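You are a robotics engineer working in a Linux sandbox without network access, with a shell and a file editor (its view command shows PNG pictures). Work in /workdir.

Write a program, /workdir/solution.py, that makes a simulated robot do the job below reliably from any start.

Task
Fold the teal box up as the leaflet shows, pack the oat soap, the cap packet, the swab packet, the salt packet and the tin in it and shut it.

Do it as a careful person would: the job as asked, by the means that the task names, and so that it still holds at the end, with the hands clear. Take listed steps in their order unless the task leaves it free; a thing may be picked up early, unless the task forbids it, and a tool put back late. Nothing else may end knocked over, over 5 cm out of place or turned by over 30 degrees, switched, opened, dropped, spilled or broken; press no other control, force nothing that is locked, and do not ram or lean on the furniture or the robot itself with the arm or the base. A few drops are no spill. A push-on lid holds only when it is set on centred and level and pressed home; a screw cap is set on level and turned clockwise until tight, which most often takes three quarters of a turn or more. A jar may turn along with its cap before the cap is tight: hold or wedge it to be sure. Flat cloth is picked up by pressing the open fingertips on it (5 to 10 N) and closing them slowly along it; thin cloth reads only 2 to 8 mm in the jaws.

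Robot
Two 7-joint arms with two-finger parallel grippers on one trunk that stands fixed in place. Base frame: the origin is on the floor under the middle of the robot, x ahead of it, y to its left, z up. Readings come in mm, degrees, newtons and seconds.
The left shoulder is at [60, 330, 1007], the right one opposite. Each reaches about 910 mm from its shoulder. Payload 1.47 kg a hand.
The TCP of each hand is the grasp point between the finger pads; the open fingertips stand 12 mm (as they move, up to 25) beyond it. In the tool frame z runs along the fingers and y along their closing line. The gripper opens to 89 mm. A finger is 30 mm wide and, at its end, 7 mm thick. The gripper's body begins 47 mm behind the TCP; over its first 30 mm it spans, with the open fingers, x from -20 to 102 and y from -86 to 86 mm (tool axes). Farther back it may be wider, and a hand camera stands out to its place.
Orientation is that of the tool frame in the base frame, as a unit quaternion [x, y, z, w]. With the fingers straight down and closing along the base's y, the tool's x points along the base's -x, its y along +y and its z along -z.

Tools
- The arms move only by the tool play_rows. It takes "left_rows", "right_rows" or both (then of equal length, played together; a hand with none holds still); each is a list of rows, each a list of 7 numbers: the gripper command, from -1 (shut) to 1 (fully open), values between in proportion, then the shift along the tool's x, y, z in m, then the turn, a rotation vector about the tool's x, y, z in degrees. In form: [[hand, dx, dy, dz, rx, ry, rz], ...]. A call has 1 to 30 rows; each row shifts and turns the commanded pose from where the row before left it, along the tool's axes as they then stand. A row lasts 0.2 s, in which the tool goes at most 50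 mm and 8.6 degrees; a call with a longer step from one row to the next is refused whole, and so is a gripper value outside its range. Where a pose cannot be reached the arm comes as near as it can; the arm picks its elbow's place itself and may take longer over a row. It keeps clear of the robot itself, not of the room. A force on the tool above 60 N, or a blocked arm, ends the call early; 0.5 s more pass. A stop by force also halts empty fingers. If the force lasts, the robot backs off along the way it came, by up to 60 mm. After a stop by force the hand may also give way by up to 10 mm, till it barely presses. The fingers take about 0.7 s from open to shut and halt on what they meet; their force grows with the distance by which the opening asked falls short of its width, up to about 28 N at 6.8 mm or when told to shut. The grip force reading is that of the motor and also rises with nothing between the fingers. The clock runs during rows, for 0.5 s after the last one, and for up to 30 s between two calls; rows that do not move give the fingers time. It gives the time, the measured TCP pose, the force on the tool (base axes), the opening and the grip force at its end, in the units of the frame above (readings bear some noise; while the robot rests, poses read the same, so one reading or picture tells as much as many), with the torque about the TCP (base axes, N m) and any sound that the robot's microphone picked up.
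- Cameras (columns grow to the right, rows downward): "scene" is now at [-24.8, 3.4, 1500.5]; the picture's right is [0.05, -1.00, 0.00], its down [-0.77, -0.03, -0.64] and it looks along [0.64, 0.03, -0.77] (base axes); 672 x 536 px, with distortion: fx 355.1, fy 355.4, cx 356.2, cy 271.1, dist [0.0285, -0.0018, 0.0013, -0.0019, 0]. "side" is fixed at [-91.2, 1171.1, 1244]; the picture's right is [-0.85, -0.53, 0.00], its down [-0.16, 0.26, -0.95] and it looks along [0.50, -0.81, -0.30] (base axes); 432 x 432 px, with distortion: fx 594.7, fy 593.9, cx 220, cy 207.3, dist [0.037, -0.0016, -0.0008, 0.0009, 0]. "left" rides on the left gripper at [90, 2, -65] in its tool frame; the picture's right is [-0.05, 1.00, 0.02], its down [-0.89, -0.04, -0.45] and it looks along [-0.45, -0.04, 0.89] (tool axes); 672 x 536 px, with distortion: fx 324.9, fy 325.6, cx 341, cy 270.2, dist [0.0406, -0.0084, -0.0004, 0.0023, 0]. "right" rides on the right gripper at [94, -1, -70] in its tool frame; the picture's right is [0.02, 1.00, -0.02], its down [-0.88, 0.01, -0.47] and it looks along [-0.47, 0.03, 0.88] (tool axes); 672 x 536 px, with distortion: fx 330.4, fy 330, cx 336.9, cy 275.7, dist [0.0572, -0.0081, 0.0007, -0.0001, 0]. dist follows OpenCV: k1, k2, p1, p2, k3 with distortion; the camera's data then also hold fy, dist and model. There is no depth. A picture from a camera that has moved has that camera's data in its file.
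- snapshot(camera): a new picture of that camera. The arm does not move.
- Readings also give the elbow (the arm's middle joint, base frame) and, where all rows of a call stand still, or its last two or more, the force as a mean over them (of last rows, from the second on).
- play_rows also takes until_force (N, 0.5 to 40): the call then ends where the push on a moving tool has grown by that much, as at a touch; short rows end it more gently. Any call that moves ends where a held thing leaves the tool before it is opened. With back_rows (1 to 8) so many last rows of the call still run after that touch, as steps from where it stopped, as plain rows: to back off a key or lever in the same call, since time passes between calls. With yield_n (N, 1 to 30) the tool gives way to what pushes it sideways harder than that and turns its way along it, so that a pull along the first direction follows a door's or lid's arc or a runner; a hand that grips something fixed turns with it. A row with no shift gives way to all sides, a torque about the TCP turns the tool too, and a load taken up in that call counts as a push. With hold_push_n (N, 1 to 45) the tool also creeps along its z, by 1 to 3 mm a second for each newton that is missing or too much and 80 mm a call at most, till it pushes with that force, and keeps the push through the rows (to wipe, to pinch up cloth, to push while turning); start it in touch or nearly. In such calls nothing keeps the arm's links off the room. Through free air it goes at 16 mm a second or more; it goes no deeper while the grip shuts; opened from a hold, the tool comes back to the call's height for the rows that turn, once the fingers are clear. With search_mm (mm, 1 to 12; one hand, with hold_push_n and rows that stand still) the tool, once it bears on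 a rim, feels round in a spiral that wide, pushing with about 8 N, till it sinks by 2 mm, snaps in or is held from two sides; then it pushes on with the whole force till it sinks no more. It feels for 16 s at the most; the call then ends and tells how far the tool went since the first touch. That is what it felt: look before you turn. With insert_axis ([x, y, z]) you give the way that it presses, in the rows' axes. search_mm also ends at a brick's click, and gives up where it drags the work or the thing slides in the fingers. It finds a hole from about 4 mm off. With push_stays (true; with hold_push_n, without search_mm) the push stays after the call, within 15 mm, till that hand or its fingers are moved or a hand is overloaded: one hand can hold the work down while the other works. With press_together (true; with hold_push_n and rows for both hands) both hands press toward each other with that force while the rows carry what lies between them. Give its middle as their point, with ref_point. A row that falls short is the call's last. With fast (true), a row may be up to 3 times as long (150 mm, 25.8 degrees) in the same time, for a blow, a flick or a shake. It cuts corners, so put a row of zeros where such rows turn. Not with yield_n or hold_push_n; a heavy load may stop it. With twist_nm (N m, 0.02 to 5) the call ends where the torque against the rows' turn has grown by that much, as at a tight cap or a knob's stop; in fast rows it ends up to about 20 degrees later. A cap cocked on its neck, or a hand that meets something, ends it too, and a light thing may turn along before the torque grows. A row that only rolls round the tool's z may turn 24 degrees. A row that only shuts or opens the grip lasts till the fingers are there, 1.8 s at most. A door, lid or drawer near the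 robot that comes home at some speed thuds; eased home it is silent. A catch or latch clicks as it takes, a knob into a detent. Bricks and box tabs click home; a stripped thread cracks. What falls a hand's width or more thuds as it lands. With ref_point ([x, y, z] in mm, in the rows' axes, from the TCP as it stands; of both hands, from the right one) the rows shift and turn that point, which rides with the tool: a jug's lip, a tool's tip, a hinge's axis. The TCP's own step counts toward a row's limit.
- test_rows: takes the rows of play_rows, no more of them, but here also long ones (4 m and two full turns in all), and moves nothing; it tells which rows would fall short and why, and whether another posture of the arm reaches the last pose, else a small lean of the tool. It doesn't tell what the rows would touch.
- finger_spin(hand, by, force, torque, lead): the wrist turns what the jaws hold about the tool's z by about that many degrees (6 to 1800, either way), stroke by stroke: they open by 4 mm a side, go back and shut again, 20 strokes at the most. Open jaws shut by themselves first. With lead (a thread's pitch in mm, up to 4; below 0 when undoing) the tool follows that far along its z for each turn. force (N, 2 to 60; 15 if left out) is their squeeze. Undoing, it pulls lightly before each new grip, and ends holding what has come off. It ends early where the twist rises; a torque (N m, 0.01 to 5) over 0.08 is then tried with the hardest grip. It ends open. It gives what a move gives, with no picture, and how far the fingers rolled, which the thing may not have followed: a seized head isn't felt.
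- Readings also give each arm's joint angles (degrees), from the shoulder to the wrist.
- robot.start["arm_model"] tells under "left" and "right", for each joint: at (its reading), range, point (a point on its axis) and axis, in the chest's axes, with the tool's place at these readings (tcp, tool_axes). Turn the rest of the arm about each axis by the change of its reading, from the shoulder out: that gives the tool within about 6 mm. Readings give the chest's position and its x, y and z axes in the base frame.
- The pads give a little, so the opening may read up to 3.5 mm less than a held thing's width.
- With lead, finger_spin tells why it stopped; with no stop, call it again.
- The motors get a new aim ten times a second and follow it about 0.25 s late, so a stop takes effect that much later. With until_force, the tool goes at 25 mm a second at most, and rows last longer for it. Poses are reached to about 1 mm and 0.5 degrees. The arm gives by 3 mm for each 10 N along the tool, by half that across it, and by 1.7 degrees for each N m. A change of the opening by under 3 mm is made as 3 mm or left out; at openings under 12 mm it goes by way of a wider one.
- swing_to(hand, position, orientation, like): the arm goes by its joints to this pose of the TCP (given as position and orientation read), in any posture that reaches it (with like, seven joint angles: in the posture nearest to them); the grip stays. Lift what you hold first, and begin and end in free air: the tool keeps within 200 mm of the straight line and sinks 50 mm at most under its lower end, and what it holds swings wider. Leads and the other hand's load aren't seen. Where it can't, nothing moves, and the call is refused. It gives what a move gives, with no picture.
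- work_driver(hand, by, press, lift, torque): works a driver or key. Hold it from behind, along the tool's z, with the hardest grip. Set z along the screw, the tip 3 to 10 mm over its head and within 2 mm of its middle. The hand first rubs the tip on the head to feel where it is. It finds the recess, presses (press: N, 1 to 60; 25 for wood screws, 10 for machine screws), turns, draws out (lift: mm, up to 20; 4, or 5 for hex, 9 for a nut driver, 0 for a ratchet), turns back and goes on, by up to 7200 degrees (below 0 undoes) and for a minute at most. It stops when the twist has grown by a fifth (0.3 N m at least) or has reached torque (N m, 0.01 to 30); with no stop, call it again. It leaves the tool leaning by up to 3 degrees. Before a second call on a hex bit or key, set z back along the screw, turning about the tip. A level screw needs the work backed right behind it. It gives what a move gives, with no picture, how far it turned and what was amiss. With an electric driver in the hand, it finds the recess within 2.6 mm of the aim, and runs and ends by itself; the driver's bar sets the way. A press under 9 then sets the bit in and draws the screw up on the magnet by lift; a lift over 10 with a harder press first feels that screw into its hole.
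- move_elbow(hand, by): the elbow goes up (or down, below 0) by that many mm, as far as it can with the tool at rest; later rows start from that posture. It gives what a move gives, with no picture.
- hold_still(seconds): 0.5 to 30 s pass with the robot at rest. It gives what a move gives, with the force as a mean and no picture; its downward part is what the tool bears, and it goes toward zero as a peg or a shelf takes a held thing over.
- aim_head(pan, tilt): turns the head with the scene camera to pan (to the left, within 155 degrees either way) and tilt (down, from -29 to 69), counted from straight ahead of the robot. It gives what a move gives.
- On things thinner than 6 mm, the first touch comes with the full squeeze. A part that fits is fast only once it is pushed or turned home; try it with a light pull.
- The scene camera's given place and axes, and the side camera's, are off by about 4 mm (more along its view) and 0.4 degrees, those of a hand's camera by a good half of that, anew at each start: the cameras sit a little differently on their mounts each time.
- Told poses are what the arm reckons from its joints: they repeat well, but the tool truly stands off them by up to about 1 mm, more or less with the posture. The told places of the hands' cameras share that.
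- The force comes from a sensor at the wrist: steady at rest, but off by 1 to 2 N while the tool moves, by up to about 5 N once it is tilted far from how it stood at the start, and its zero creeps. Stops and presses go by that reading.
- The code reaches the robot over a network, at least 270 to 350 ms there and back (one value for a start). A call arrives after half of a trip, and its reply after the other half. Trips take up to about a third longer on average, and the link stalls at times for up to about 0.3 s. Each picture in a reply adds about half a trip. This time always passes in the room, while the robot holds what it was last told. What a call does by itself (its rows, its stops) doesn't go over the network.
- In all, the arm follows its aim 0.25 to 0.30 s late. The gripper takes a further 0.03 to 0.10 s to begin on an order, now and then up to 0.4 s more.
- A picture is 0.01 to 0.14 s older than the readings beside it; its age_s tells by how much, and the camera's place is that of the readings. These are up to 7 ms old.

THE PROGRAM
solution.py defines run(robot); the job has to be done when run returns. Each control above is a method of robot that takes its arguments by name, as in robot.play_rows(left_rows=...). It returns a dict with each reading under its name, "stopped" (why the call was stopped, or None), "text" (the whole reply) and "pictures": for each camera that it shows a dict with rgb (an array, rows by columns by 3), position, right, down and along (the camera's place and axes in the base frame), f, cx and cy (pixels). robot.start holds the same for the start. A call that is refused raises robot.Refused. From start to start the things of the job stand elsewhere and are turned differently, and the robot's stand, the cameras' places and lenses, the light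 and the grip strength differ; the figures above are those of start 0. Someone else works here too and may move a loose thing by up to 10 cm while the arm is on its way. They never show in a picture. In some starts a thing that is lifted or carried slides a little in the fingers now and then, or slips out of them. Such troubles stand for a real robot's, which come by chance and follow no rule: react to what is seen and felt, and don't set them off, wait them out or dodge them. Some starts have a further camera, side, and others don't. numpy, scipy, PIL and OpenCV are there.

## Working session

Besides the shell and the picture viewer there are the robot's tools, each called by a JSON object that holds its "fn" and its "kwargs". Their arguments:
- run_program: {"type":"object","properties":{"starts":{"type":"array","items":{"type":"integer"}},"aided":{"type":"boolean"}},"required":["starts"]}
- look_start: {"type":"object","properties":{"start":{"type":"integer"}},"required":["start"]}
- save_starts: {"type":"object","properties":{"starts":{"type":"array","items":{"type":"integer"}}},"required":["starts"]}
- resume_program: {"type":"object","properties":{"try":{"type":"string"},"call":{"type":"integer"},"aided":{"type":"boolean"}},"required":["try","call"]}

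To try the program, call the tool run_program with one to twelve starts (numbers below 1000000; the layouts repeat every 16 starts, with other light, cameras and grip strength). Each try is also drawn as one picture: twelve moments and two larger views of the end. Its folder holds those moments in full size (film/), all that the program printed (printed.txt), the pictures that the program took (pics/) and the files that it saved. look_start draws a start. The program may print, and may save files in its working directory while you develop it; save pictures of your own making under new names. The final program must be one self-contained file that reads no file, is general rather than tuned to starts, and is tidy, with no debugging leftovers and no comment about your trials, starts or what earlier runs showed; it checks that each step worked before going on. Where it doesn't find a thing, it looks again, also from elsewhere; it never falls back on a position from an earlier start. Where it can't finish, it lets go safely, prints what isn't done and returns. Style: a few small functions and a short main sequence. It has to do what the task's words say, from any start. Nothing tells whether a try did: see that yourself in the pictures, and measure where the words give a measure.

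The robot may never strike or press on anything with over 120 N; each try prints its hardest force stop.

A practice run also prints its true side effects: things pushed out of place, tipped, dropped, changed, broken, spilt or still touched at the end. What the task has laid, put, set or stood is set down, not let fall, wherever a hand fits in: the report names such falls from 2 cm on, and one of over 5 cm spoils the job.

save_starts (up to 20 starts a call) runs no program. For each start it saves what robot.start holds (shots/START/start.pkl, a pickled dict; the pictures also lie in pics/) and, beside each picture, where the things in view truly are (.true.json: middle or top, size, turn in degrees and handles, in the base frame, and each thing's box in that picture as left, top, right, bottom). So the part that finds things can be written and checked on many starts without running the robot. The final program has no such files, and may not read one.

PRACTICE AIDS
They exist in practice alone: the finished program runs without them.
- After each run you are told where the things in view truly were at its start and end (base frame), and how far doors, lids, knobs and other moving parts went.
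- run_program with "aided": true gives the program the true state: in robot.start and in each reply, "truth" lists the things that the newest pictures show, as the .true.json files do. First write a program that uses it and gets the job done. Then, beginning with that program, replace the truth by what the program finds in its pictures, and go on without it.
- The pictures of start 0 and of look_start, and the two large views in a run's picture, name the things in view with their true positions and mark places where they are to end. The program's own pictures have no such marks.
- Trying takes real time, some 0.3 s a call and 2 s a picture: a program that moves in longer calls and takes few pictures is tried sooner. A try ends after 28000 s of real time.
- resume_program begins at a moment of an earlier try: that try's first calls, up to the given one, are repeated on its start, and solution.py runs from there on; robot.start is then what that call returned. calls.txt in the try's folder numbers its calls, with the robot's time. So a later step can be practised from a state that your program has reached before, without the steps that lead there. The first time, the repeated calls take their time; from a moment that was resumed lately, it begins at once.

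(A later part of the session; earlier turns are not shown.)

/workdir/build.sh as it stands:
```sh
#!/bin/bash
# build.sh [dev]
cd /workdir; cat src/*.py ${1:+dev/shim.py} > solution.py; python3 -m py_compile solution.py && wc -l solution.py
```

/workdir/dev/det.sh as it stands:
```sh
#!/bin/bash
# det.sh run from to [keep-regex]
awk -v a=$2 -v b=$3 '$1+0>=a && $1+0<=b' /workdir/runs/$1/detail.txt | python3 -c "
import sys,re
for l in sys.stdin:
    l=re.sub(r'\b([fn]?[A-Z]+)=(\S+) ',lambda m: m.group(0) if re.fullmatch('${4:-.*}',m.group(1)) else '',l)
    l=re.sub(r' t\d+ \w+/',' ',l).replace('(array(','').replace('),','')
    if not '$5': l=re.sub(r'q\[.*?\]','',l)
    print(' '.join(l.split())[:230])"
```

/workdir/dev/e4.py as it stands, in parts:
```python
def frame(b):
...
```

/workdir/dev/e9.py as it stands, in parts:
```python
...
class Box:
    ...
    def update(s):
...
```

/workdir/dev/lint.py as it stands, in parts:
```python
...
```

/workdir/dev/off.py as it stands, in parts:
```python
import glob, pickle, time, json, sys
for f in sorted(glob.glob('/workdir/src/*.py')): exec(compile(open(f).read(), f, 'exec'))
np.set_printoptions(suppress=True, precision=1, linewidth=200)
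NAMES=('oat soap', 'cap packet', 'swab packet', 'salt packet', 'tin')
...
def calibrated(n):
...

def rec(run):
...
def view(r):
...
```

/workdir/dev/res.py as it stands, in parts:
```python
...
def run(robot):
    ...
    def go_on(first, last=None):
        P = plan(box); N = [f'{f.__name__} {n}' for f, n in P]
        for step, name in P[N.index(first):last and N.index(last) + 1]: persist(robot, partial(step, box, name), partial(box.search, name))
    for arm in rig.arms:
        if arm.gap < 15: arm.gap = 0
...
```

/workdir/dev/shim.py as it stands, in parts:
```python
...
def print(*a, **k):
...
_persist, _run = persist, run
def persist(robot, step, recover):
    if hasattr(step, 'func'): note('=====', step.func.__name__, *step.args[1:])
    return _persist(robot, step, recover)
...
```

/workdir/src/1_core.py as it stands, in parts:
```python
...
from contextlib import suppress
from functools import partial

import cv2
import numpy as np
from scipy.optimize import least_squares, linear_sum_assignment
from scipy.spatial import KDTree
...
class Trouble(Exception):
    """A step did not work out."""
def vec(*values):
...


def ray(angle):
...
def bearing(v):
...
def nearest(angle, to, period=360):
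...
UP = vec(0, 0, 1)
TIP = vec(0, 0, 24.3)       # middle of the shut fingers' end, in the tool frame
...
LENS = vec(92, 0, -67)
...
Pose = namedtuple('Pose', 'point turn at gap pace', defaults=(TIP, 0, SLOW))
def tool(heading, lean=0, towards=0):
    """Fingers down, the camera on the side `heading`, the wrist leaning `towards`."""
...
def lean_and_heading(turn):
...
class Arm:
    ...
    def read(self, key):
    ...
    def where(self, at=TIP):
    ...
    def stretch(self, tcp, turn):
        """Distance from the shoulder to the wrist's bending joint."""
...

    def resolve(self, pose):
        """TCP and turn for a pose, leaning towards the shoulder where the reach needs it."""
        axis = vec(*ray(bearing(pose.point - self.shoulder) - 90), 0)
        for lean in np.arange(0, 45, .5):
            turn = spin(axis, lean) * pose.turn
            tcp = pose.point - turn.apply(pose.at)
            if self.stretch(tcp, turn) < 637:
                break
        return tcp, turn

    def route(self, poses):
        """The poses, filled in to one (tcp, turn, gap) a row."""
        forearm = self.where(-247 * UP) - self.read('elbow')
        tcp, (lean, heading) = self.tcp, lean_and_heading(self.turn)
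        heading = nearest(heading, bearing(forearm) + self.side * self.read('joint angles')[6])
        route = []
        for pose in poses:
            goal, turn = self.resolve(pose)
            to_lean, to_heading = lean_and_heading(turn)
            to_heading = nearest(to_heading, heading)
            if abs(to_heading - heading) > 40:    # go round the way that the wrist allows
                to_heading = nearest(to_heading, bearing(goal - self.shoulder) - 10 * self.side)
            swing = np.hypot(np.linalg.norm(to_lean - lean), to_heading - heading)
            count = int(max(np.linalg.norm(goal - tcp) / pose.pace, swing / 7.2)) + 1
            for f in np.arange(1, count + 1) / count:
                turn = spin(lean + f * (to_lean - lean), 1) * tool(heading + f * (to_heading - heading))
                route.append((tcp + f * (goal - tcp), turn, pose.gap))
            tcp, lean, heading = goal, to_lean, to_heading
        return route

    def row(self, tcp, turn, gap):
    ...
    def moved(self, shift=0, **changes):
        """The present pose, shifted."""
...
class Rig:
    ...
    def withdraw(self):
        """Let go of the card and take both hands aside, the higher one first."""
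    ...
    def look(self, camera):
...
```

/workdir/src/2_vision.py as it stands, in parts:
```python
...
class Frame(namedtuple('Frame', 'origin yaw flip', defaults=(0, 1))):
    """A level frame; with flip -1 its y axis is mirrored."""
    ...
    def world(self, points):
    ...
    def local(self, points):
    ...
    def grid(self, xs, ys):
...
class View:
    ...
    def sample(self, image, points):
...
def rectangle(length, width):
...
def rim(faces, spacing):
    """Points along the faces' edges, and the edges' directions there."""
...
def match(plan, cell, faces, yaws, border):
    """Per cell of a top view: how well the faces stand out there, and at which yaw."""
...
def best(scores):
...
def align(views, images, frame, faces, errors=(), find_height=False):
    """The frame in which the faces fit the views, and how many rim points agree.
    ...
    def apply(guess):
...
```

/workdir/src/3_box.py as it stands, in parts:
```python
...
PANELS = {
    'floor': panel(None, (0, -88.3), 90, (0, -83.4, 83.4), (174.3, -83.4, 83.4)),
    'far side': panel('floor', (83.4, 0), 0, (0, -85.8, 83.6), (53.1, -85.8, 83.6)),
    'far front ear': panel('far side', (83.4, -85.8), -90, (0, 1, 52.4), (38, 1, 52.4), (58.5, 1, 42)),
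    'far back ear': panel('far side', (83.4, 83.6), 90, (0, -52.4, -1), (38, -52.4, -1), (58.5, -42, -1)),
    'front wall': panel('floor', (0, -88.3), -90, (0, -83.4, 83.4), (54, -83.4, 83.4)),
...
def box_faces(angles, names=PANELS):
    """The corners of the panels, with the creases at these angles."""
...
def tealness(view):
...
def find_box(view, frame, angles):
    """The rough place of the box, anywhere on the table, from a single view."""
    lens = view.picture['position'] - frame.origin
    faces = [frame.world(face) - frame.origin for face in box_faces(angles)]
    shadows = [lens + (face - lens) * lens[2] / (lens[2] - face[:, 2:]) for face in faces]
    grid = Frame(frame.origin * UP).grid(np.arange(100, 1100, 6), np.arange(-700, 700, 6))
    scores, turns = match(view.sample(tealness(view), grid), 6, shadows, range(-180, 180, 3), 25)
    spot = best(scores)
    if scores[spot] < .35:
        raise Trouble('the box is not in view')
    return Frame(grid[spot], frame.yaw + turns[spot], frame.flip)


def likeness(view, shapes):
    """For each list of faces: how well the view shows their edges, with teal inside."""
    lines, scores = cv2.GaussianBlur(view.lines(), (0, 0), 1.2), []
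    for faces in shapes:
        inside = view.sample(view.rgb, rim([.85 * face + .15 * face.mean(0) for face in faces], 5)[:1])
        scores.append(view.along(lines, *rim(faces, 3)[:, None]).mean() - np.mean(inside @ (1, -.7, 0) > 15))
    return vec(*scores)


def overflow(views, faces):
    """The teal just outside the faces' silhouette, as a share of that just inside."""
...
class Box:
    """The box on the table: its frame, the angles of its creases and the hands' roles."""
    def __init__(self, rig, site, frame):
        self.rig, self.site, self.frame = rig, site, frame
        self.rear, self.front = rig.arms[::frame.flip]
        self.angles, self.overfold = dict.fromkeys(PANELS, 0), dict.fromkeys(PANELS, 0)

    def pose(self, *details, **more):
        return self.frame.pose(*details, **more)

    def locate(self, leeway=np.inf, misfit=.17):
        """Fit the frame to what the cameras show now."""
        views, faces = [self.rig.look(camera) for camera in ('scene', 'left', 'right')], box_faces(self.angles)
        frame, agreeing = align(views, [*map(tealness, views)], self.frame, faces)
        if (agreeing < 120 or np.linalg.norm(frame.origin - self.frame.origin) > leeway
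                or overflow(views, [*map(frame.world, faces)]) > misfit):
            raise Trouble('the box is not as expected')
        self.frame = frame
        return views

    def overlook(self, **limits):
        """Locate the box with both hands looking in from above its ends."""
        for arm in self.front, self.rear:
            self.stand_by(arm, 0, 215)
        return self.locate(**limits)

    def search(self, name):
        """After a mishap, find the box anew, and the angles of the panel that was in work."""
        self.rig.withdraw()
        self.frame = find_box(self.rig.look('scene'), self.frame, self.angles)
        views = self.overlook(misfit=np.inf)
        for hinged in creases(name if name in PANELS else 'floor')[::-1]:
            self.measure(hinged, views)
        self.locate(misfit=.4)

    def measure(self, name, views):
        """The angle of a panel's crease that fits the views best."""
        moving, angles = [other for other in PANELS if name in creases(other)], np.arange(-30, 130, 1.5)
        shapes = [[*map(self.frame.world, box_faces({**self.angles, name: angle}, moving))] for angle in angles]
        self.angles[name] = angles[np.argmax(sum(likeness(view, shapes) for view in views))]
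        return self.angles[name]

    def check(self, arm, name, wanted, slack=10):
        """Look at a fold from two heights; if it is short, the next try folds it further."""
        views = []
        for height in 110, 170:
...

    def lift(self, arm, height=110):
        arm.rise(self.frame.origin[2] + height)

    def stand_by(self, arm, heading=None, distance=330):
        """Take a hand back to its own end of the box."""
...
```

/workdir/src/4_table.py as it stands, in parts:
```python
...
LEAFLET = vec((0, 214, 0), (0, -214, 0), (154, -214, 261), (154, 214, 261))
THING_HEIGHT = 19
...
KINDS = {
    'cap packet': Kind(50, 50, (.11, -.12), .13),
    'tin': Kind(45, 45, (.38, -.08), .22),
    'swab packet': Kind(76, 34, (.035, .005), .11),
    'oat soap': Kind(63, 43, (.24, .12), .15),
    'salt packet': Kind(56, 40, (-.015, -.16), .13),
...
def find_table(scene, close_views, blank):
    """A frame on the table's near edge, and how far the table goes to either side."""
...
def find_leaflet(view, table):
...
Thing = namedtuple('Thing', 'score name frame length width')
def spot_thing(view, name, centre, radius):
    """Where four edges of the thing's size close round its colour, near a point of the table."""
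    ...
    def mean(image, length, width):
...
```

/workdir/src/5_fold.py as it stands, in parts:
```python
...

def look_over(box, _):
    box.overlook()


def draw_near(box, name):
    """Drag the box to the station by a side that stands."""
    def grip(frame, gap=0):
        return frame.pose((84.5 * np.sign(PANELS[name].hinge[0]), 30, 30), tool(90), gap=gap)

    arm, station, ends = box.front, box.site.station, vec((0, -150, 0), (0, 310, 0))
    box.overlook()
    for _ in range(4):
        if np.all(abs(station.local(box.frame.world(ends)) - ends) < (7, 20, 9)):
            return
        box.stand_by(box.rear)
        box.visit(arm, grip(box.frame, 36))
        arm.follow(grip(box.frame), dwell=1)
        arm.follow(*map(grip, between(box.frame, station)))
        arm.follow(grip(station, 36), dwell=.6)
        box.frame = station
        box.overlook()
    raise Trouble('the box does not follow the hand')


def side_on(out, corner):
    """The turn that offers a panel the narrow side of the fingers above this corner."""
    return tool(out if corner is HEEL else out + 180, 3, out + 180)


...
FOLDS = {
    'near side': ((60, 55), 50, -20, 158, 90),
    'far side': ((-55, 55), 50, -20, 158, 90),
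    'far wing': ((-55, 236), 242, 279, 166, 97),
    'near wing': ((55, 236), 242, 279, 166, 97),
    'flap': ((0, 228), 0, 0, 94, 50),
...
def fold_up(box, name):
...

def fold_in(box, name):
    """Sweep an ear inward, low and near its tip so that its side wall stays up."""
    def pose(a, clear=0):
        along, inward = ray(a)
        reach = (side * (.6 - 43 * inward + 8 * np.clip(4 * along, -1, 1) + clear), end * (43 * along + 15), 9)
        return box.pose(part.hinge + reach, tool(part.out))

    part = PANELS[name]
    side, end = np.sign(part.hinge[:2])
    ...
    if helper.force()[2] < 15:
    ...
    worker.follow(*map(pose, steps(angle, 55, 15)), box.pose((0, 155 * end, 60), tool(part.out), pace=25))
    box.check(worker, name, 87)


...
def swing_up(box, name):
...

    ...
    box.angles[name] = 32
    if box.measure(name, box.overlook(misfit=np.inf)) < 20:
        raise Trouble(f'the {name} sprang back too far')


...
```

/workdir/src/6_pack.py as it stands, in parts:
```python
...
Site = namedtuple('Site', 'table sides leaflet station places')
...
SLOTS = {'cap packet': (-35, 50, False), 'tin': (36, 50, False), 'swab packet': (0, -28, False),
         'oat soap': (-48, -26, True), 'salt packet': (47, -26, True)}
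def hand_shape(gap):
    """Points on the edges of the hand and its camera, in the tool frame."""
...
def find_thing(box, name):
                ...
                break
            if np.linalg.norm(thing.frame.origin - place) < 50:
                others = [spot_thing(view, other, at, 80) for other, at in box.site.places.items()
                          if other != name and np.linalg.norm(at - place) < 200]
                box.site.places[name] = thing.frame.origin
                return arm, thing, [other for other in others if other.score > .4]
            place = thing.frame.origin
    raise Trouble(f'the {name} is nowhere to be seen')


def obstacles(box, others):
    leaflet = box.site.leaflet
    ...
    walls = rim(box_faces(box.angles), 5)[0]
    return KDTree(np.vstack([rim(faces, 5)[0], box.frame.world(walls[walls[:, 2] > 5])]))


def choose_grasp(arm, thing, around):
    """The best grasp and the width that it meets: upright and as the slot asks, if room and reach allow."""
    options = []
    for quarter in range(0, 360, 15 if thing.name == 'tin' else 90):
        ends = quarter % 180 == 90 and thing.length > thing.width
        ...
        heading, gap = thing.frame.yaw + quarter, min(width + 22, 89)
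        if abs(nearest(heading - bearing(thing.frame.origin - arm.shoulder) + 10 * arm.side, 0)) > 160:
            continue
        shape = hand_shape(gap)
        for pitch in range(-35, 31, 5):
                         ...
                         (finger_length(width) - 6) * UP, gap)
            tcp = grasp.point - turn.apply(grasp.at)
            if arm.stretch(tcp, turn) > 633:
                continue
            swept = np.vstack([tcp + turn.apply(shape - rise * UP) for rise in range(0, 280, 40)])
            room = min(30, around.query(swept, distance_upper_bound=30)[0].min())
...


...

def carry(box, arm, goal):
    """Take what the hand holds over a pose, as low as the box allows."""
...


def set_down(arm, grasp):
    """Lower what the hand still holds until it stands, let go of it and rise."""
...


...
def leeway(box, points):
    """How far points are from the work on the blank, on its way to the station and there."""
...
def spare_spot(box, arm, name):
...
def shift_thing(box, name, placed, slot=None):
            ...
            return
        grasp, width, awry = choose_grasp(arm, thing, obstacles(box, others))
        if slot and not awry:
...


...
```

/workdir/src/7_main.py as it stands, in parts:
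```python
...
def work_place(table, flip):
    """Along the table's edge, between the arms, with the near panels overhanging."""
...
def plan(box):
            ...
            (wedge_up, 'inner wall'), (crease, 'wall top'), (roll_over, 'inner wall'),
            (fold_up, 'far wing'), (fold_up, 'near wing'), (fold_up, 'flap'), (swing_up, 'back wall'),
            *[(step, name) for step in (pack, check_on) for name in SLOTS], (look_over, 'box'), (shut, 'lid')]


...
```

View /workdir/tmp/a.png

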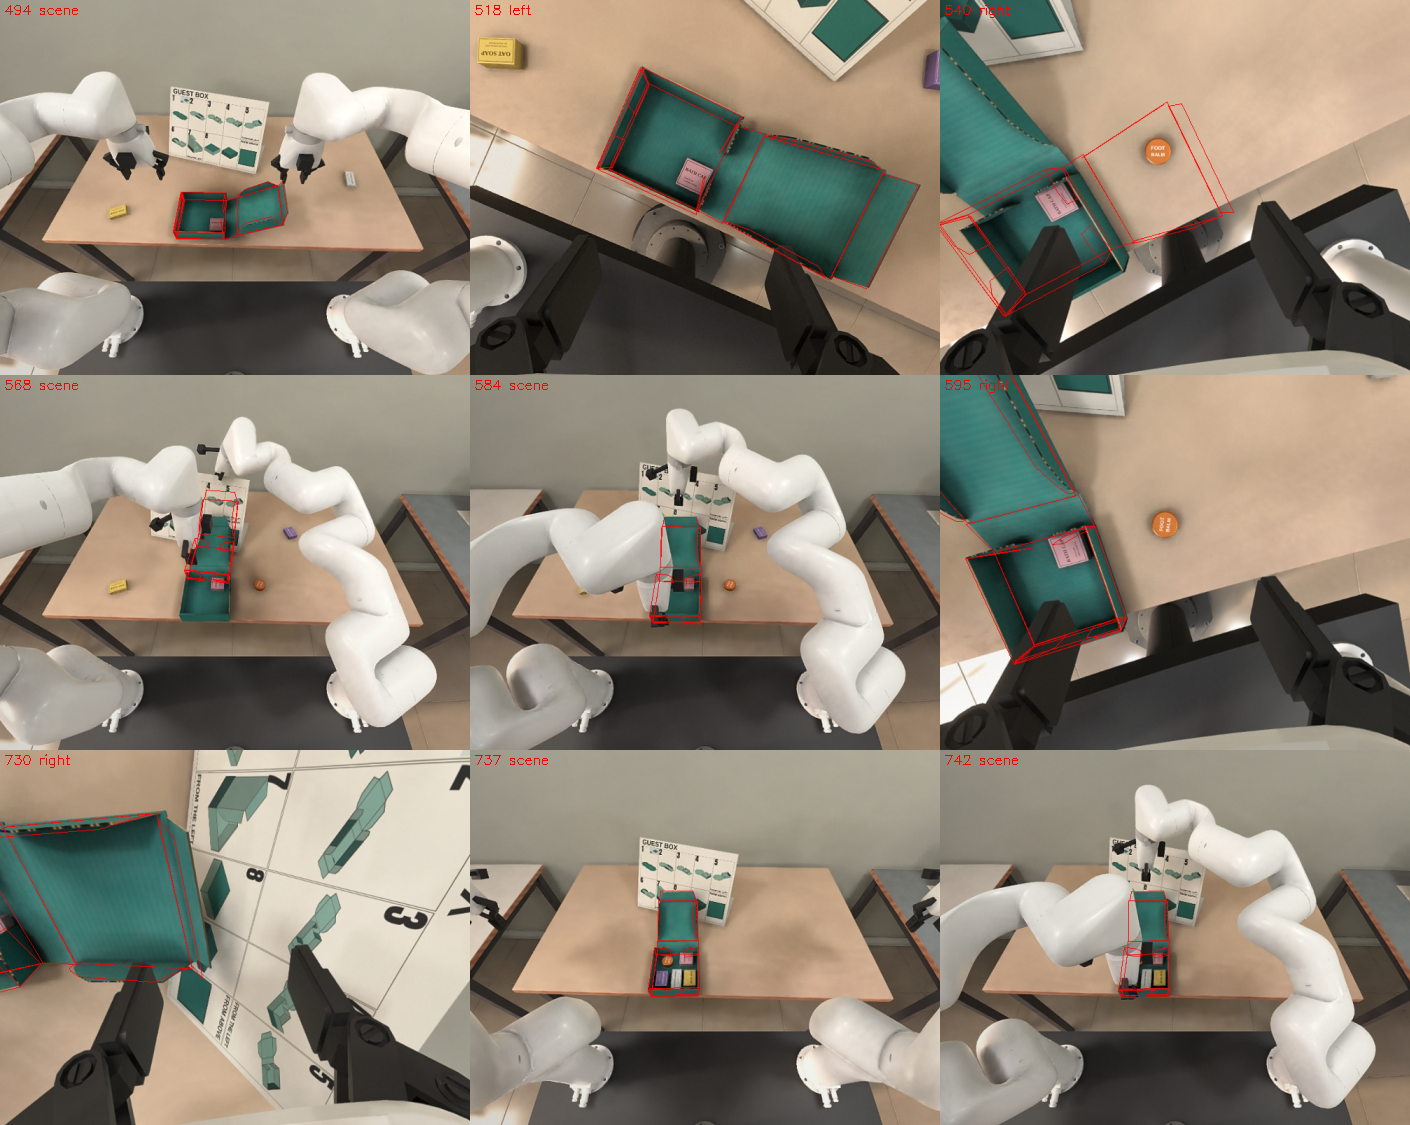

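```bash
cd /workdir && ls runs/070_start6; dev/det.sh 070_start6 519 539 'BW|LID'; grep -l 'left the tool' runs/*/log.txt; grep -h 'left the tool' runs/06*/log.txt runs/07*/log.txt | cut -c1-200 | head -30
```

```text
calls.txt
detail.txt
film
film.png
log.txt
pics
printed.txt
rec.pkl
solution.py
522 pick_up L [-30.9 55. 56.4] F[-0.2 0.1 -0.5] g72 BW=31 [1.1, 2.2, 0.6] -0.3, 0)
524 feel_to L [-30.5 54.8 1.2] F[-0.3 0.1 -0.5] g72 BW=31 [1.1, 2.2, 0.6] -0.3, 0)
525 pick_up L [-30.4 55.1 2. ] F[-0.2 0.1 -0.7] g52 BW=29 [5.9, 0.2, 0.6] -4.3, 0)
526 carry L [36.3 51. 79. ] F[ 0.1 0.2 -0.9] g52 BW=29 [-22.5, 20.3, 77.6] 89.7, 1)
527 set_down L [36.7 51. 1.6] F[-0.3 -0.1 0.1] g52 BW=26 [-22.5, 20.3, 0.6] 89.7, 0)
528 set_down L [36.8 51. 1.6] F[-0.3 0.1 -0.4] g61 BW=26 [-20.5, 20.3, 0.6] -89.3, 0)
529 set_down L [36.3 50.7 62.1] F[-0.1 -0.1 -0.5] g61 BW=26 [-20.5, 20.3, 0.6] -89.3, 0)
530 rise L [ 35.9 50.1 261.4] F[-0.3 -0.3 -0.1] g61 BW=26 LID=-2 [-20.5, 20.3, 0.6] -89.3, 0)
531 settle L [ -3.6 54.6 276.4] F[-0.1 -0.2 -0.9] g61 [-20.5, 20.3, 0.6] -89.3, 0)
533 look_down_at L [ -3.6 54.7 276.2] F[-0. -0.3 -0.6] g89 [-20.5, 20.3, 0.6] -89.3, 0)
535 settle L [ -65. -438.9 311.5] F[-0.1 0. -0.5] g89 [-20.5, 20.3, 0.6] -89.3, 0)
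537 settle R [ -1.2 225.9 276.1] F[-1. 2.9 0.3] g88 BW=26 LID=-2 [-20.5, 20.3, 0.6] -89.3, 0)
539 look_down_at R [ -1.1 226.1 276.3] F[-1.1 2.7 0.5] g88 BW=26 LID=-2 [-20.5, 20.3, 0.6] -89.3, 0)
runs/012_start12/log.txt
runs/026_start12/log.txt
runs/039_start12/log.txt
runs/040_start12/log.txt
runs/061_start12/log.txt
runs/062_start7/log.txt
runs/063_start7/log.txt
runs/070_start6/log.txt
[433 t946]   !! ['set_aside', 'put_down'] stopped in row 8 (right hand): the held thing left the tool; the commanded pose is now the measured one
<run_path>.Trouble: stopped in row 8 (right hand): the held thing left the tool; the commanded pose is now the measured one
[287 t592]   !! ['fold_front', 'roll_front'] stopped in row 4 (right hand): the held thing left the tool; the commanded pose is now the measured one
<run_path>.Trouble: stopped in row 4 (right hand): the held thing left the tool; the commanded pose is now the measured one
[87 t191]   !! ['shift_thing', 'carry'] stopped in row 7 (left hand): the held thing left the tool; the commanded pose is now the measured one
[87 t191] Trying again: stopped in row 7 (left hand): the held thing left the tool; the commanded pose is now the measured one. [-223.6  386.8   53.3]
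[484 t1068]   !! ['shift_thing', 'carry'] heard: thud stopped in row 22 (right hand): the held thing left the tool; the commanded pose is now the measured one
[486 t1073] PRINT A step went wrong: stopped in row 22 (right hand): the held thing left the tool; the commanded pose is now the measured one. | fS=89 fBE=88 BW=31 fW=98 FL=51 nS=91 nBE=92 nW=96 ['pac
[558 t1237]   !! ['shift_thing', 'carry'] heard: thud stopped in row 24 (right hand): the held thing left the tool; the commanded pose is now the measured one
[560 t1241] PRINT A step went wrong: stopped in row 24 (right hand): the held thing left the tool; the commanded pose is now the measured one. | FW=90 WT=87 IW=92 BW=26 LID=-2 nS=91 nFE=90 nBE=89 nW=9
```

```bash
cd /workdir; grep -h 'has moved' runs/*/log.txt | cut -c1-200 | head; cat >> dev/off.py <<'E'
def tang(r, name):
    T = r['truth']; far, near = ('right', 'left') if abs(T['teal box']['yaw']) < 90 else ('left', 'right')
    t = T.get('teal box ' + name.replace('far', far).replace('near', near).replace('wing', 'lid wing').replace('flap', 'lid flap'))
    return t['now'] if t else np.nan
class FakeRig: arms = (0, 1)
def fake_box(r):
    b = Box(FakeRig, None, Frame(*r['box'][0])); b.angles.update(r['box'][1])
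    if r.get('site'): s = r['site']; b.site = Site(Frame(*s[0]), s[1], Frame(*s[2]), Frame(*s[3]), s[4])
    return b
E
cat > tmp/m.py <<'E'
exec(open('/workdir/dev/off.py').read())
import re
def meas(b,name,views,moving,lo=-30,hi=130):
    angles=np.arange(lo,hi,1.5)
    shapes=[[*map(b.frame.world, box_faces({**b.angles,name:a},moving))] for a in angles]
    b.angles[name]=angles[np.argmax(sum(likeness(v,shapes) for v in views))]; return b.angles[name]
for s in (0,6,7,10,13):
    run=f'070_start{s}'; R=rec(run); byn={r['n']:r for r in R}
    for m in re.finditer(r'\[(\d+) t\d+\] measure ([a-z ]+) (\S+)', open(f'runs/{run}/log.txt').read()):
        n,name=int(m[1]),m[2]; r=byn[n]
        if r['who'][0]!='check' or not re.search('side|ear$|wing',name): continue
        V=[view(x) for x in R if n-3<=x['n']<=n and x['who'][0]=='check']
        b=fake_box(r); out=f'{s} {name:15s} true {tang(r,name):.0f} old {m[3]}'
        if name.endswith('ear'):
            p=PANELS[name].parent
            out+=f' | side true {tang(r,p):.0f} model {b.angles[p]} new {meas(b,p,V,[p],60,110)}'
        out+=f' alone {meas(b,name,V,[name])}'
        print(out)
E
python3 tmp/m.py
```

```text
[68 t153] Trying again: the swab packet has moved. [  90.9 -301.5   64.2]
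[72 t158] Trying again: the oat soap has moved. [-258.8  -97.3   64. ]
[49 t112] Trying again: the tin has moved. [ -47.5 -262.6   64.1]
0 near side       true 90 old 93.0 alone 93.0
0 far side        true 87 old 99.0 alone 87.0
0 near front ear  true 90 old 97.5 | side true 83 model 93.0 new 85.5 alone 91.5
0 far front ear   true 90 old 100.5 | side true 86 model 99.0 new 84.0 alone 88.5
0 near back ear   true 91 old 99.0 | side true 80 model 93.0 new 81.0 alone 90.0
0 far back ear    true 88 old 103.5 | side true 80 model 99.0 new 78.0 alone 85.5
0 far side        true 88 old 84.0 alone 84.0
0 near side       true 91 old 91.5 alone 91.5
0 far wing        true 96 old 96.0 alone 96.0
0 near wing       true 94 old 96.0 alone 96.0
6 far side        true 89 old 90.0 alone 90.0
6 near side       true 91 old 93.0 alone 93.0
6 near front ear  true 88 old 91.5 | side true 83 model 93.0 new 85.5 alone 88.5
6 far front ear   true 86 old 91.5 | side true 80 model 90.0 new 79.5 alone 84.0
6 near back ear   true 92 old 102.0 | side true 79 model 93.0 new 78.0 alone 90.0
6 far back ear    true 89 old 96.0 | side true 76 model 90.0 new 75.0 alone 85.5
6 far side        true 90 old 88.5 alone 88.5
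6 near side       true 92 old 90.0 alone 90.0
6 far wing        true 98 old 100.5 alone 100.5
6 near wing       true 98 old 108.0 alone 108.0
7 near side       true 89 old 91.5 alone 91.5
10 near side       true 90 old 94.5 alone 94.5
10 far side        true 88 old 96.0 alone 88.5
10 near front ear  true 93 old 97.5 | side true 85 model 94.5 new 90.0 alone 94.5
10 far front ear   true 82 old 91.5 | side true 78 model 96.0 new 75.0 alone 81.0
10 near back ear   true 97 old 102.0 | side true 84 model 94.5 new 82.5 alone 94.5
10 far back ear    true 94 old 103.5 | side true 83 model 96.0 new 87.0 alone 96.0
10 far side        true 89 old 88.5 alone 88.5
10 near side       true 91 old 87.0 alone 87.0
10 far wing        true 92 old 96.0 alone 96.0
13 far side        true 87 old 102.0 alone 88.5
13 near side       true 90 old 90.0 alone 90.0
13 near front ear  true 87 old 90.0 | side true 82 model 90.0 new 82.5 alone 90.0
13 far front ear   true 85 old 105.0 | side true 75 model 102.0 new 78.0 alone 85.5
```

```bash
cd /workdir && cat >> dev/off.py <<'E'
def terr(r, fr):
    t = r['truth']['teal box']; return np.r_[fr.local(vec(*t['centre']) + vec(*1.2 * ray(t['yaw'] + 90), 0))[:2], nearest(t['yaw'] - fr.yaw, 0, 180)]
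E
cat > tmp/m.py <<'E'
exec(open('/workdir/dev/off.py').read())
for s in (0,6,7,10,13):
    R=rec(f'070_start{s}'); E=[]
    for i,r in enumerate(R):
        if r['cam']=='scene' and r['who'][0]=='locate':
            V=[view(x) for x in R[i:i+3]]; b=fake_box(r)
            far=[v for v in V if v.picture['position'][2]>b.frame.origin[2]+80]
            if len(far)==3: continue
            for n in PANELS:
                if ('side' in n or 'ear' in n[5:]) and abs(b.angles[n])>40: b.angles[n]=tang(r,n)
            F=box_faces(b.angles); row=[]
            for W in V,far:
                fr,ag=align(W,[*map(tealness,W)],b.frame,F); row+=[*terr(R[i+2],fr),ag,100*overflow(W,[*map(fr.world,F)])]
            E.append(row)
    E=np.array(E); print(s,len(E),'mean',E.mean(0),'\n    sd',E.std(0),'min',E[:,[3,8]].min(0),'max',E[:,[4,9]].max(0))
E
python3 tmp/m.py
```

```text
0 12 mean [  1.6   0.4  -0.2 505.8   2.7   1.6   0.5  -0.1 453.3   1.3] 
    sd [  0.7   0.8   0.2  98.3   2.5   1.    0.8   0.2 113.2   4.1] min [357. 250.] max [ 6.9 15. ]
6 12 mean [  1.3   1.4  -0.2 491.4   6.6   1.4   1.3  -0.2 455.5   5.9] 
    sd [  0.5   1.1   0.2 129.7  10.6   0.5   0.9   0.1 113.6  14.9] min [272. 259.] max [38.  52.8]
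7 7 mean [  1.6   1.8  -0.2 522.4  14.    1.4   2.1  -0.2 431.    0.9] 
    sd [ 0.7  1.1  0.3 75.4  8.   1.1  1.   0.3 80.7  0.6] min [391. 266.] max [23.6  1.6]
10 13 mean [ -0.    0.4   0.1 517.7  14.1  -0.6   0.3   0.  474.3   0.2] 
    sd [ 1.5  0.5  0.4 81.5 11.   1.7  0.5  0.3 89.1  0.3] min [342. 276.] max [29.6  0.9]
13 9 mean [  0.4   0.3  -0.  613.4   4.1   0.4   0.6  -0.  506.7   0.3] 
    sd [  0.7   0.7   0.4 146.9   4.3   0.7   0.7   0.3 133.8   0.5] min [319. 250.] max [12.   1.2]
```

```bash
cd /workdir && cp -r src tmp/src_070 && cat > dev/ed.py <<'E'
import glob
def sub(a, b):
    hits = [f for f in glob.glob('/workdir/src/*.py') + ['/workdir/dev/shim.py', '/workdir/dev/res.py'] if a in open(f).read()]
    assert len(hits) == 1 and open(hits[0]).read().count(a) == 1, (hits, a)
    s = open(hits[0]).read(); open(hits[0], 'w').write(s.replace(a, b))
def cut(a, z, b):
    f, = [f for f in glob.glob('/workdir/src/*.py') if a in open(f).read()]
    s = open(f).read(); i = s.index(a); j = s.index(z, i); open(f, 'w').write(s[:i] + b + s[j:])
E
python3 - <<'E'
exec(open('/workdir/dev/ed.py').read())
sub('''    def resolve(self, pose):''','''    def can_take(self, pose):
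        tcp = pose.point - pose.turn.apply(pose.at)
        roll = nearest(lean_and_heading(pose.turn)[1] - bearing(pose.point - self.shoulder) + 10 * self.side, 0)
        return abs(roll) <= 160 and self.stretch(tcp, pose.turn) <= 633

    def resolve(self, pose):''')
cut('''    lens = view.picture['position'] - frame.origin''','def likeness','''    grid = Frame(frame.origin * UP).grid(np.arange(100, 1100, 6), np.arange(-700, 700, 6))
    for _ in range(2):    # what stands up looks different once the box has moved
        lens = view.picture['position'] - frame.origin
        faces = [frame.world(face) - frame.origin for face in box_faces(angles)]
        shadows = [lens + (face - lens) * lens[2] / (lens[2] - face[:, 2:]) for face in faces]
        scores, turns = match(view.sample(tealness(view), grid), 6, shadows, range(-180, 180, 3), 25)
        spot = best(scores)
        frame = Frame(grid[spot], nearest(frame.yaw + turns[spot], 0), frame.flip)
    if scores[spot] < .35:
        raise Trouble('the box is not in view')
    return frame


''')
cut('''        self.angles, self.overfold = dict''','    def lift(self','''        self.angles, self.overfold = dict.fromkeys(PANELS, 0), dict.fromkeys(PANELS, 0)
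        self.misfit = .2    # how far the views may differ from this model

    def pose(self, *details, **more):
        return self.frame.pose(*details, **more)

    def locate(self, leeway=np.inf, slack=0):
        """Fit the frame to what the cameras show now."""
        cameras = [arm.name for arm in self.rig.arms if self.frame.local(arm.where(LENS))[2] > 75]
        views, faces = [*map(self.rig.look, ['scene', *cameras])], box_faces(self.angles)
        frame, agreeing = align(views, [*map(tealness, views)], self.frame, faces)
        if (overflow(views, [*map(frame.world, faces)]) > self.misfit + slack
                or agreeing < 120 or np.linalg.norm(frame.origin - self.frame.origin) > leeway):
            raise Trouble('the box is not as expected')
        self.frame = frame
        return views

    def overlook(self, slack=0):
        """Locate the box with both hands looking in from above its ends."""
        for arm in self.front, self.rear:
            self.stand_by(arm, 0, 215)
        return self.locate(slack=slack)

    def search(self, name):
        """After a mishap, find the box anew, and the angles of the panel that was in work."""
        self.rig.withdraw()
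        self.misfit += .07
        self.frame = find_box(self.rig.look('scene'), self.frame, self.angles)
        views = self.overlook(np.inf)
        for hinged in creases(name if name in PANELS else 'floor')[::-1]:
            self.measure(hinged, views)
        self.locate(slack=.15)

    def measure(self, name, views):
        """The angle of a panel's crease that fits the views best."""
        moving = [name] if 'side' in name else [other for other in PANELS if name in creases(other)]
        angles = np.arange(-30, 130, 1.5)
        shapes = [[*map(self.frame.world, box_faces({**self.angles, name: angle}, moving))] for angle in angles]
        self.angles[name] = angles[np.argmax(sum(likeness(view, shapes) for view in views))]
        return self.angles[name]

    def check(self, arm, name, wanted, slack=10):
        """Look at a fold from two heights; if it is short, the next try folds it further."""
        views = []
        for height in 110, 170:
            self.lift(arm, height)
            views.append(self.rig.look(arm.name))
        if 'side' in PANELS[name].parent:    # an ear pulls its side outward
            self.measure(PANELS[name].parent, views)
        lack = wanted - self.measure(name, views)
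        if lack > slack:
            self.overfold[name] += 5 * (lack < 30)
            raise Trouble(f'the {name} sprang back too far')

''')
sub("box.check(worker, name, 87)","box.check(worker, name, 87, 12)")
sub("box.overlook(misfit=np.inf)","box.overlook(np.inf)")
sub('''def draw_near(box, name):''','''def draw_near(box, name, slack=7):''')
sub("< (7, 20, 9)):","< vec(1, 3, 1) * slack):")
sub("""    'near side': ((60, 55), 50, -20, 158, 90),
    'far side': ((-55, 55), 50, -20, 158, 90),
    'far wing': ((-55, 236), 242, 279, 166, 97),
    'near wing': ((55, 236), 242, 279, 166, 97),""","""    'near side': ((52, 55), 50, -20, 158, 90),
    'far side': ((-52, 55), 50, -20, 158, 90),
    'far wing': ((-55, 236), 242, 279, 166, 97),
    'near wing': ((50, 236), 242, 279, 166, 97),""")
sub('''def fold_in(box, name):''','''def touch_up(box, name):
    if box.measure(name, box.overlook()) < FOLDS[name][-1] - 9:
        fold_up(box, name)


def fold_in(box, name):''')
sub("(fold_up, 'flap'), (swing_up, 'back wall'),","(fold_up, 'flap'),\n            (touch_up, 'far wing'), (touch_up, 'near wing'), (swing_up, 'back wall'),")
sub("(look_over, 'box'), (shut, 'lid')]","(look_over, 'box'), (shut, 'lid')]")
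cut("def look_over","def draw_near","")
sub('''def side_on(out, corner):''','''def look_over(box, _):
    """See that the box has not strayed from the station, if it has a side to be dragged by."""
    side = max(('far side', 'near side'), key=box.angles.get)
    if box.angles[side] > 70 and box.angles['lid'] < 20:
        draw_near(box, side, 18)
    else:
        box.overlook()


def side_on(out, corner):''')
sub('''def persist(robot, step, recover):
    """Take''','''def resume(box, name):
    box.search(name)
    look_over(box, name)


def persist(robot, step, recover):
    """Take''')
sub('''            persist(robot, partial(step, box, name), partial(box.search, name))
''','''            persist(robot, partial(step, box, name), partial(resume, box, name))
''')
sub("partial(box.search, name))","partial(resume, box, name))")
# things
cut('''            if np.linalg.norm(thing.frame.origin - place) < 50:''','''    raise Trouble(f'the {name} is nowhere''','''            if np.linalg.norm(thing.frame.origin - place) < 50:
                others = [spot_thing(view, other, at, 80) for other, at in box.site.places.items()
                          if other != name and np.linalg.norm(at - place) < 200]
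                apart = [np.linalg.norm(other.frame.origin - thing.frame.origin) > 25 for other in others]
                if any(other.score > thing.score for other, far in zip(others, apart) if not far):
                    break
                box.site.places[name] = thing.frame.origin
                return arm, thing, [other for other, far in zip(others, apart) if far and other.score > .4]
            place = thing.frame.origin
''')
sub("    return KDTree(np.vstack([rim(faces, 5)[0], box.frame.world(walls[walls[:, 2] > 5])]))","    return np.vstack([rim(faces, 5)[0], box.frame.world(walls[walls[:, 2] > 5])])")
sub('''    options = []
    for quarter''','''    options, around = [], KDTree(around)
    for quarter''')
sub('''        if abs(nearest(heading - bearing(thing.frame.origin - arm.shoulder) + 10 * arm.side, 0)) > 160:
            continue
''','')
sub('''            tcp = grasp.point - turn.apply(grasp.at)
            if arm.stretch(tcp, turn) > 633:
                continue
            swept = np.vstack([tcp + turn.apply(shape - rise * UP) for rise in range(0, 280, 40)])''','''            if not arm.can_take(grasp):
                continue
            swept = np.vstack([grasp.point + turn.apply(shape - grasp.at - rise * UP) for rise in range(0, 280, 40)])''')
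cut('def carry(box','def set_down','''def raised(route, around):
    """A route's poses, raised in a single arch over whatever is in the way of the hand and its load."""
    shape, plan = np.vstack([hand_shape(route[0][2]), rim([rectangle(80, 50) + TIP], 8)[0]]), KDTree(around[:, :2])
    lifts = []
    for tcp, turn, _ in route:
        points = tcp + turn.apply(shape)
        pairs = KDTree(points[:, :2]).sparse_distance_matrix(plan, 14, output_type='ndarray')
        lifts.append(np.max(around[pairs['j'], 2] - points[pairs['i'], 2] + 16, initial=0))
    lifts = maximum_filter1d(lifts, 3)
    lifts = np.minimum(np.maximum.accumulate(lifts), np.maximum.accumulate(lifts[::-1])[::-1])
    return [Pose(tcp + lift * UP, turn, 0 * UP, gap, 30) for (tcp, turn, gap), lift in zip(route, lifts)]


def carry(box, arm, goal, around):
    """Take what the hand holds over a pose by the lowest way: straight, or along a lane beside the box."""
    arm.follow(arm.moved((THING_HEIGHT + 11) * UP))
    (_, start, level), (_, end, _) = box.frame.local(vec(arm.where(goal.at), goal.point))
    goal = goal._replace(point=vec(*goal.point[:2], arm.where(goal.at)[2]), gap=arm.gap, pace=20)
    turns = arm.turn, goal.turn, box.pose(UP, tool(-90)).turn
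    lanes = [[goal._replace(point=box.frame.world((x, y, level)), turn=turn) for y, turn in zip((start, end), pair)]
             for x in (90, 180) for pair in product(turns, turns)]
    ways = [raised(arm.route([arm.moved(), *lane, goal]), around) for lane in ([], *lanes) if all(map(arm.can_take, lane))]
    arm.follow(*min(ways, key=lambda way: sum(pose.point[2] - arm.tcp[2] + 20 for pose in way)))


''')
sub("from functools import partial\n","from functools import partial\nfrom itertools import product\n")
sub("from scipy.optimize import","from scipy.ndimage import maximum_filter1d\nfrom scipy.optimize import")
sub("        grasp, width, awry = choose_grasp(arm, thing, obstacles(box, others))","        around = obstacles(box, others)\n        grasp, width, awry = choose_grasp(arm, thing, around)")
sub("            carry(box, arm, goal)","            carry(box, arm, goal, around)")
E
cat > tmp/m.py <<'E'
exec(open('/workdir/dev/off.py').read())
class FArm(Arm):
    def follow(s,*poses,**k):
        rt=s.route(poses); s.log.append(rt)
        for r in rt: s.row(*r)
        s.rig.reply[f'{s.name}_position']=s.tcp; s.rig.reply[f'{s.name}_orientation']=s.turn.as_quat()
class R_: pass
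ims=[]
for n in range(16):
    D,T,fr=calibrated(n); sc=[d['view'] for d in D if d['cam']=='scene'][-1]
    table,sides=find_table(sc,[d['view'] for d in D if d['cam']!='scene'][:4],fr); leaf=find_leaflet(sc,table); st=work_place(table,fr.flip)
    places={k:vec(*T[k]['centre'][:2],table.origin[2]) for k in NAMES if k in T}
    pickle.dump((tuple(fr),tuple(table),sides,tuple(leaf),tuple(st),places,{k:T[k] for k in places}),open(f'data/site{n}.pkl','wb'))
    print(n, st.local(leaf.world(LEAFLET[:2]))[:,:2].round().tolist(), len(places))
E
python3 tmp/m.py
```

```text
0 [[363.0, 399.0], [361.0, -29.0]] 5
1 [[299.0, 212.0], [435.0, -194.0]] 5
2 [[239.0, 416.0], [335.0, -1.0]] 5
3 [[432.0, 338.0], [332.0, -78.0]] 5
4 [[247.0, 358.0], [347.0, -58.0]] 5
5 [[346.0, 421.0], [328.0, -7.0]] 5
6 [[328.0, -208.0], [216.0, 205.0]] 5
7 [[366.0, 493.0], [258.0, 79.0]] 5
8 [[264.0, 218.0], [390.0, -191.0]] 5
9 [[294.0, 355.0], [320.0, -72.0]] 5
10 [[282.0, 179.0], [422.0, -226.0]] 5
11 [[275.0, 193.0], [329.0, -232.0]] 5
12 [[357.0, 581.0], [307.0, 156.0]] 5
13 [[285.0, 295.0], [299.0, -133.0]] 5
14 [[401.0, 261.0], [313.0, -158.0]] 5
15 [[230.0, 431.0], [334.0, 16.0]] 5
```

```bash
cd /workdir && cat > tmp/m.py <<'E'
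exec(open('/workdir/dev/off.py').read())
class FArm(Arm):
    def __init__(s,name): s.name=name; s.side=1 if name=='left' else -1; s.shoulder=vec(60,330*s.side,1007); s.log=[]
    def put(s,pose): s.tcp,s.turn=s.resolve(pose); s.gap=pose.gap
    def read(s,k):
        out=bearing(s.tcp-s.shoulder)
        return dict(position=s.tcp,orientation=s.turn.as_quat(),elbow=s.shoulder)[k] if k!='joint angles' else [0]*6+[s.side*nearest(lean_and_heading(s.turn)[1]-out,-10*s.side)]
    def follow(s,*poses,**k):
        s.log=s.route(poses)
        for r in s.log: s.row(*r)
class R_: arms=FArm('left'),FArm('right')
for n in range(16):
    fr,table,sides,leaf,st,places,T=pickle.load(open(f'data/site{n}.pkl','rb'))
    b=Box(R_,Site(Frame(*table),sides,Frame(*leaf),Frame(*st),places),Frame(*fr)); out=[]
    for stage in 0,1:
        if stage: b.frame=b.site.station; b.angles=dict.fromkeys(PANELS,90); b.angles.update({'back wall':32,'lid':0,'flap':50,'far wing':96,'near wing':96}); out.append('|')
        for name in SLOTS:
            for _ in range(3):
                p=places[name]
                if not stage and leeway(b,p)>50: break
                arm=R_.arms[0 if p[1]>0 else 1]; off=(p-arm.shoulder)[:2]
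                h=bearing(off)+arm.side*np.interp(np.linalg.norm(off),(350,550),(80,0)); arm.put(Pose(p+400*UP,tool(h,27,h+180),LENS))
                def th(k): 
                    sz=T[k]['size']; return Thing(1,k,Frame(places[k],T[k].get('yaw',0)+90*(sz[1]>sz[0])),*(KINDS[k][:2]))
                around=obstacles(b,[th(k) for k in places if k!=name and np.linalg.norm(places[k]-p)<200])
                g,w,awry=choose_grasp(arm,th(name),around); slot=SLOTS[name]
                goal=b.pose((*slot[:2],11),tool(0 if slot[2] else -90),g.at) if stage and not awry else g._replace(point=g.point+spare_spot(b,arm,name)-p)
                arm.put(g._replace(gap=w-4)); t=time.time(); carry(b,arm,goal,around); t=time.time()-t
                P=b.frame.local(vec(*[c+tu.apply(TIP) for c,tu,_ in arm.log])); places[name]=vec(*goal.point[:2],p[2])
                out.append(f"{name[:3]}{'*'*bool(awry)} {len(P)}r z{P[:,2].max():.0f}/{(P[:,2]>48).sum()}"+(f' {t:.1f}s' if t>2 else ''))
                if stage and not awry: break
    print(n,' '.join(out))
E
python3 tmp/m.py
```

```text
0 cap 5r z31/0 tin 14r z32/0 swa 3r z33/0 | cap 23r z70/14 tin 21r z70/12 swa 39r z179/25 oat 40r z179/27 sal* 15r z31/0 sal 18r z70/8
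1 sal 7r z30/0 | cap 29r z70/13 tin 24r z70/12 swa 18r z70/9 oat* 14r z34/0 oat 39r z179/28 sal 31r z179/26
2 cap 10r z31/0 tin 4r z32/0 oat 4r z29/0 sal 9r z30/0 | cap 23r z70/13 tin 29r z179/22 swa* 16r z39/0 swa 20r z70/10 oat 37r z179/26 sal 17r z70/8
3 cap 3r z31/0 tin 6r z32/0 swa 12r z33/0 oat 15r z34/0 | cap 39r z69/11 tin 32r z69/7 swa 19r z70/9 oat 25r z70/8 sal 37r z69/7
4 cap 8r z31/0 swa 8r z33/0 oat 9r z29/0 sal 11r z30/0 | cap 24r z70/12 tin 36r z69/7 swa 34r z179/25 oat 36r z179/28 sal 26r z70/8
5 cap 9r z31/0 tin 7r z32/0 swa 8r z33/0 oat 22r z29/0 sal 4r z30/0 | cap 24r z70/13 tin 39r z69/7 swa 18r z70/9 oat 23r z70/9 sal 40r z179/28
6 cap 6r z31/0 tin 4r z32/0 oat 7r z29/0 | cap 23r z70/13 tin 57r z69/7 swa 59r z69/8 oat 18r z70/8 sal 39r z69/9
7 cap* 11r z32/0 tin 15r z32/0 oat 5r z29/0 sal 10r z30/0 | cap 39r z179/24 tin 21r z70/12 swa* 29r z127/6 swa 19r z70/9 oat 39r z179/26 sal 18r z70/8
8 cap 4r z31/0 sal 18r z34/0 | cap 21r z70/12 tin 35r z179/24 swa* 12r z31/0 swa 35r z179/24 oat 21r z70/9 sal 23r z70/8
9 cap 10r z31/0 tin 4r z32/0 swa 15r z34/0 oat 5r z29/0 sal 14r z30/0 | cap 21r z70/12 tin 22r z70/13 swa 25r z70/9 oat 36r z179/27 sal 35r z179/26
10 cap 12r z34/0 tin 8r z32/0 swa 11r z33/0 sal 11r z34/0 | cap 26r z70/13 tin 28r z179/23 swa 38r z179/25 oat 22r z70/8 sal 27r z70/8
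11 tin 6r z34/0 sal 10r z30/0 | cap 29r z179/24 tin 21r z70/12 swa 17r z70/9 oat 23r z70/10 sal 37r z179/28
12 cap 6r z34/0 tin 6r z32/0 swa 7r z33/0 oat 17r z29/0 | cap 43r z69/11 tin 45r z69/7 swa 19r z70/9 oat 18r z70/8 sal* 22r z34/0 sal 18r z70/8
13 cap 8r z31/0 tin 9r z32/0 swa 13r z34/0 oat 11r z34/0 sal 5r z30/0 | cap 21r z70/12 tin 49r z69/8 swa 20r z70/9 oat 22r z70/9 sal 42r z69/7
14 cap 7r z31/0 tin 20r z32/0 oat 5r z29/0 sal 6r z30/0 | cap 26r z70/13 tin 27r z70/13 swa* 14r z37/0 swa 33r z179/24 oat 20r z70/10 sal 32r z179/27
15 tin 5r z32/0 sal* 20r z41/0 | cap 24r z70/15 tin 21r z70/13 swa* 9r z32/0 swa 35r z179/24 oat 34r z179/26 sal 23r z70/8
```

```bash
cd /workdir && python3 - <<'E'
exec(open('/workdir/dev/ed.py').read())
cut('    def can_take','    def resolve','''    def can_turn_to(self, pose):
        return abs(nearest(lean_and_heading(pose.turn)[1] - bearing(pose.point - self.shoulder) + 10 * self.side, 0)) < 160

''')
sub('''            if not arm.can_take(grasp):
                continue
            swept = np.vstack([grasp.point + turn.apply(shape - grasp.at - rise * UP) for rise in range(0, 280, 40)])''','''            tcp = grasp.point - turn.apply(grasp.at)
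            if arm.stretch(tcp, turn) > 633 or not arm.can_turn_to(grasp):
                continue
            swept = np.vstack([tcp + turn.apply(shape - rise * UP) for rise in range(0, 280, 40)])''')
sub("for x in (90, 180) for pair","for x in (90, 145, 175) for pair")
sub('''    ways = [raised(arm.route([arm.moved(), *lane, goal]), around) for lane in ([], *lanes) if all(map(arm.can_take, lane))]
    arm.follow(*min(ways, key=lambda way: sum(pose.point[2] - arm.tcp[2] + 20 for pose in way)))''','''    ways = [raised(arm.route([arm.moved(), *lane, goal]), around)
            for lane in ([], *lanes) if all(map(arm.can_turn_to, lane))]
    arm.follow(*min(ways, key=lambda way: sum(pose.point[2] - arm.tcp[2] + 10 for pose in way)))''')
E
sed -i 's/{(P\[:,2\]>48).sum()}"/{(P[:,2]>48).sum()}L{max(np.linalg.norm(lean_and_heading(x[1])[0]) for x in arm.log):.0f}"/' tmp/m.py; cp tmp/m.py dev/simcarry.py; python3 tmp/m.py | sed 's/.*|//; s/L0//g'
```

```text
 cap 34r z69/11 tin 37r z69/7 swa 53r z72/8L6 oat 48r z70/12L2 sal* 15r z31/0L5 sal 23r z69/7
 cap 29r z70/13 tin 33r z69/7 swa 18r z70/9 oat* 14r z34/0L20 oat 45r z80/11L20 sal 41r z78/7L20
 cap 23r z70/13 tin 46r z70/7L3 swa* 16r z39/0L25 swa 30r z69/8 oat 55r z77/12L13 sal 17r z70/8
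 cap 36r z69/11 tin 31r z69/7 swa 19r z70/9 oat 25r z70/8 sal 38r z69/7
 cap 24r z70/12 tin 35r z69/7 swa 44r z76/9L13 oat 43r z80/11L20 sal 26r z70/8
 cap 32r z69/11 tin 38r z69/7 swa 18r z70/9 oat 23r z70/9 sal 51r z70/7L2
 cap 31r z69/11 tin 39r z69/8 swa 58r z69/8 oat 18r z70/8 sal 37r z69/7
 cap 45r z70/11L1 tin 21r z70/12 swa* 29r z127/6L35 swa 19r z70/9 oat 55r z74/12L7 sal 23r z69/7
 cap 21r z70/12 tin 38r z70/7L2 swa* 12r z31/0L20 swa 41r z74/8L12 oat 21r z70/9 sal 23r z70/8
 cap 21r z70/12 tin 31r z69/7 swa 25r z70/9 oat 51r z70/12L2 sal 37r z69/7
 cap 26r z70/13 tin 39r z76/7L18 swa 50r z83/29L28 oat 22r z70/8 sal 27r z70/8
 cap 40r z76/11L15 tin 34r z69/7 swa 17r z70/9 oat 23r z70/10 sal 50r z80/7L24
 cap 43r z69/11 tin 44r z69/7 swa 19r z70/9 oat 18r z70/8 sal* 22r z34/0L15 sal 23r z69/7
 cap 21r z70/12 tin 45r z69/8 swa 28r z69/8 oat 22r z70/9 sal 42r z69/7
 cap 26r z70/13 tin 42r z69/7 swa* 14r z37/0L15 swa 40r z70/8L1 oat 20r z70/10 sal 43r z69/7
 cap 35r z69/11 tin 34r z69/7 swa* 9r z32/0L25 swa 42r z74/8L11 oat 59r z73/12L6 sal 29r z69/7
```

```bash
cd /workdir && ./build.sh dev && python3 dev/lint.py
```

```text
1363 solution.py
unused local blend count
unused local follow part
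unused local follow route
unused local genexpr .0
unused local rim spacing
unused local misfits frame
unused local align faces
unused local align reach
unused local find_box lens
unused local genexpr .0
unused local measure moving
unused local genexpr .0
unused local find_table grid
unused local find_leaflet edges
unused local find_leaflet points
unused local genexpr .0
unused local find_things tints
unused local between start
unused local between goal
unused local genexpr .0
unused local genexpr .0
unused local over_front box
unused local behind_lid box
unused local shut push
unused local shut steer
unused local genexpr .0
unused local obstacles leaflet
unused local choose_grasp shape
unused local pick_up shaft
unused local carry around
unused local carry start
unused local carry level
unused local carry end
unused local carry turns
unused local carry x
unused local genexpr .0
unused local genexpr .0
undefined set() unused {'mirrored', 'run'}
long [112, 186, 788, 789, 1243]
```

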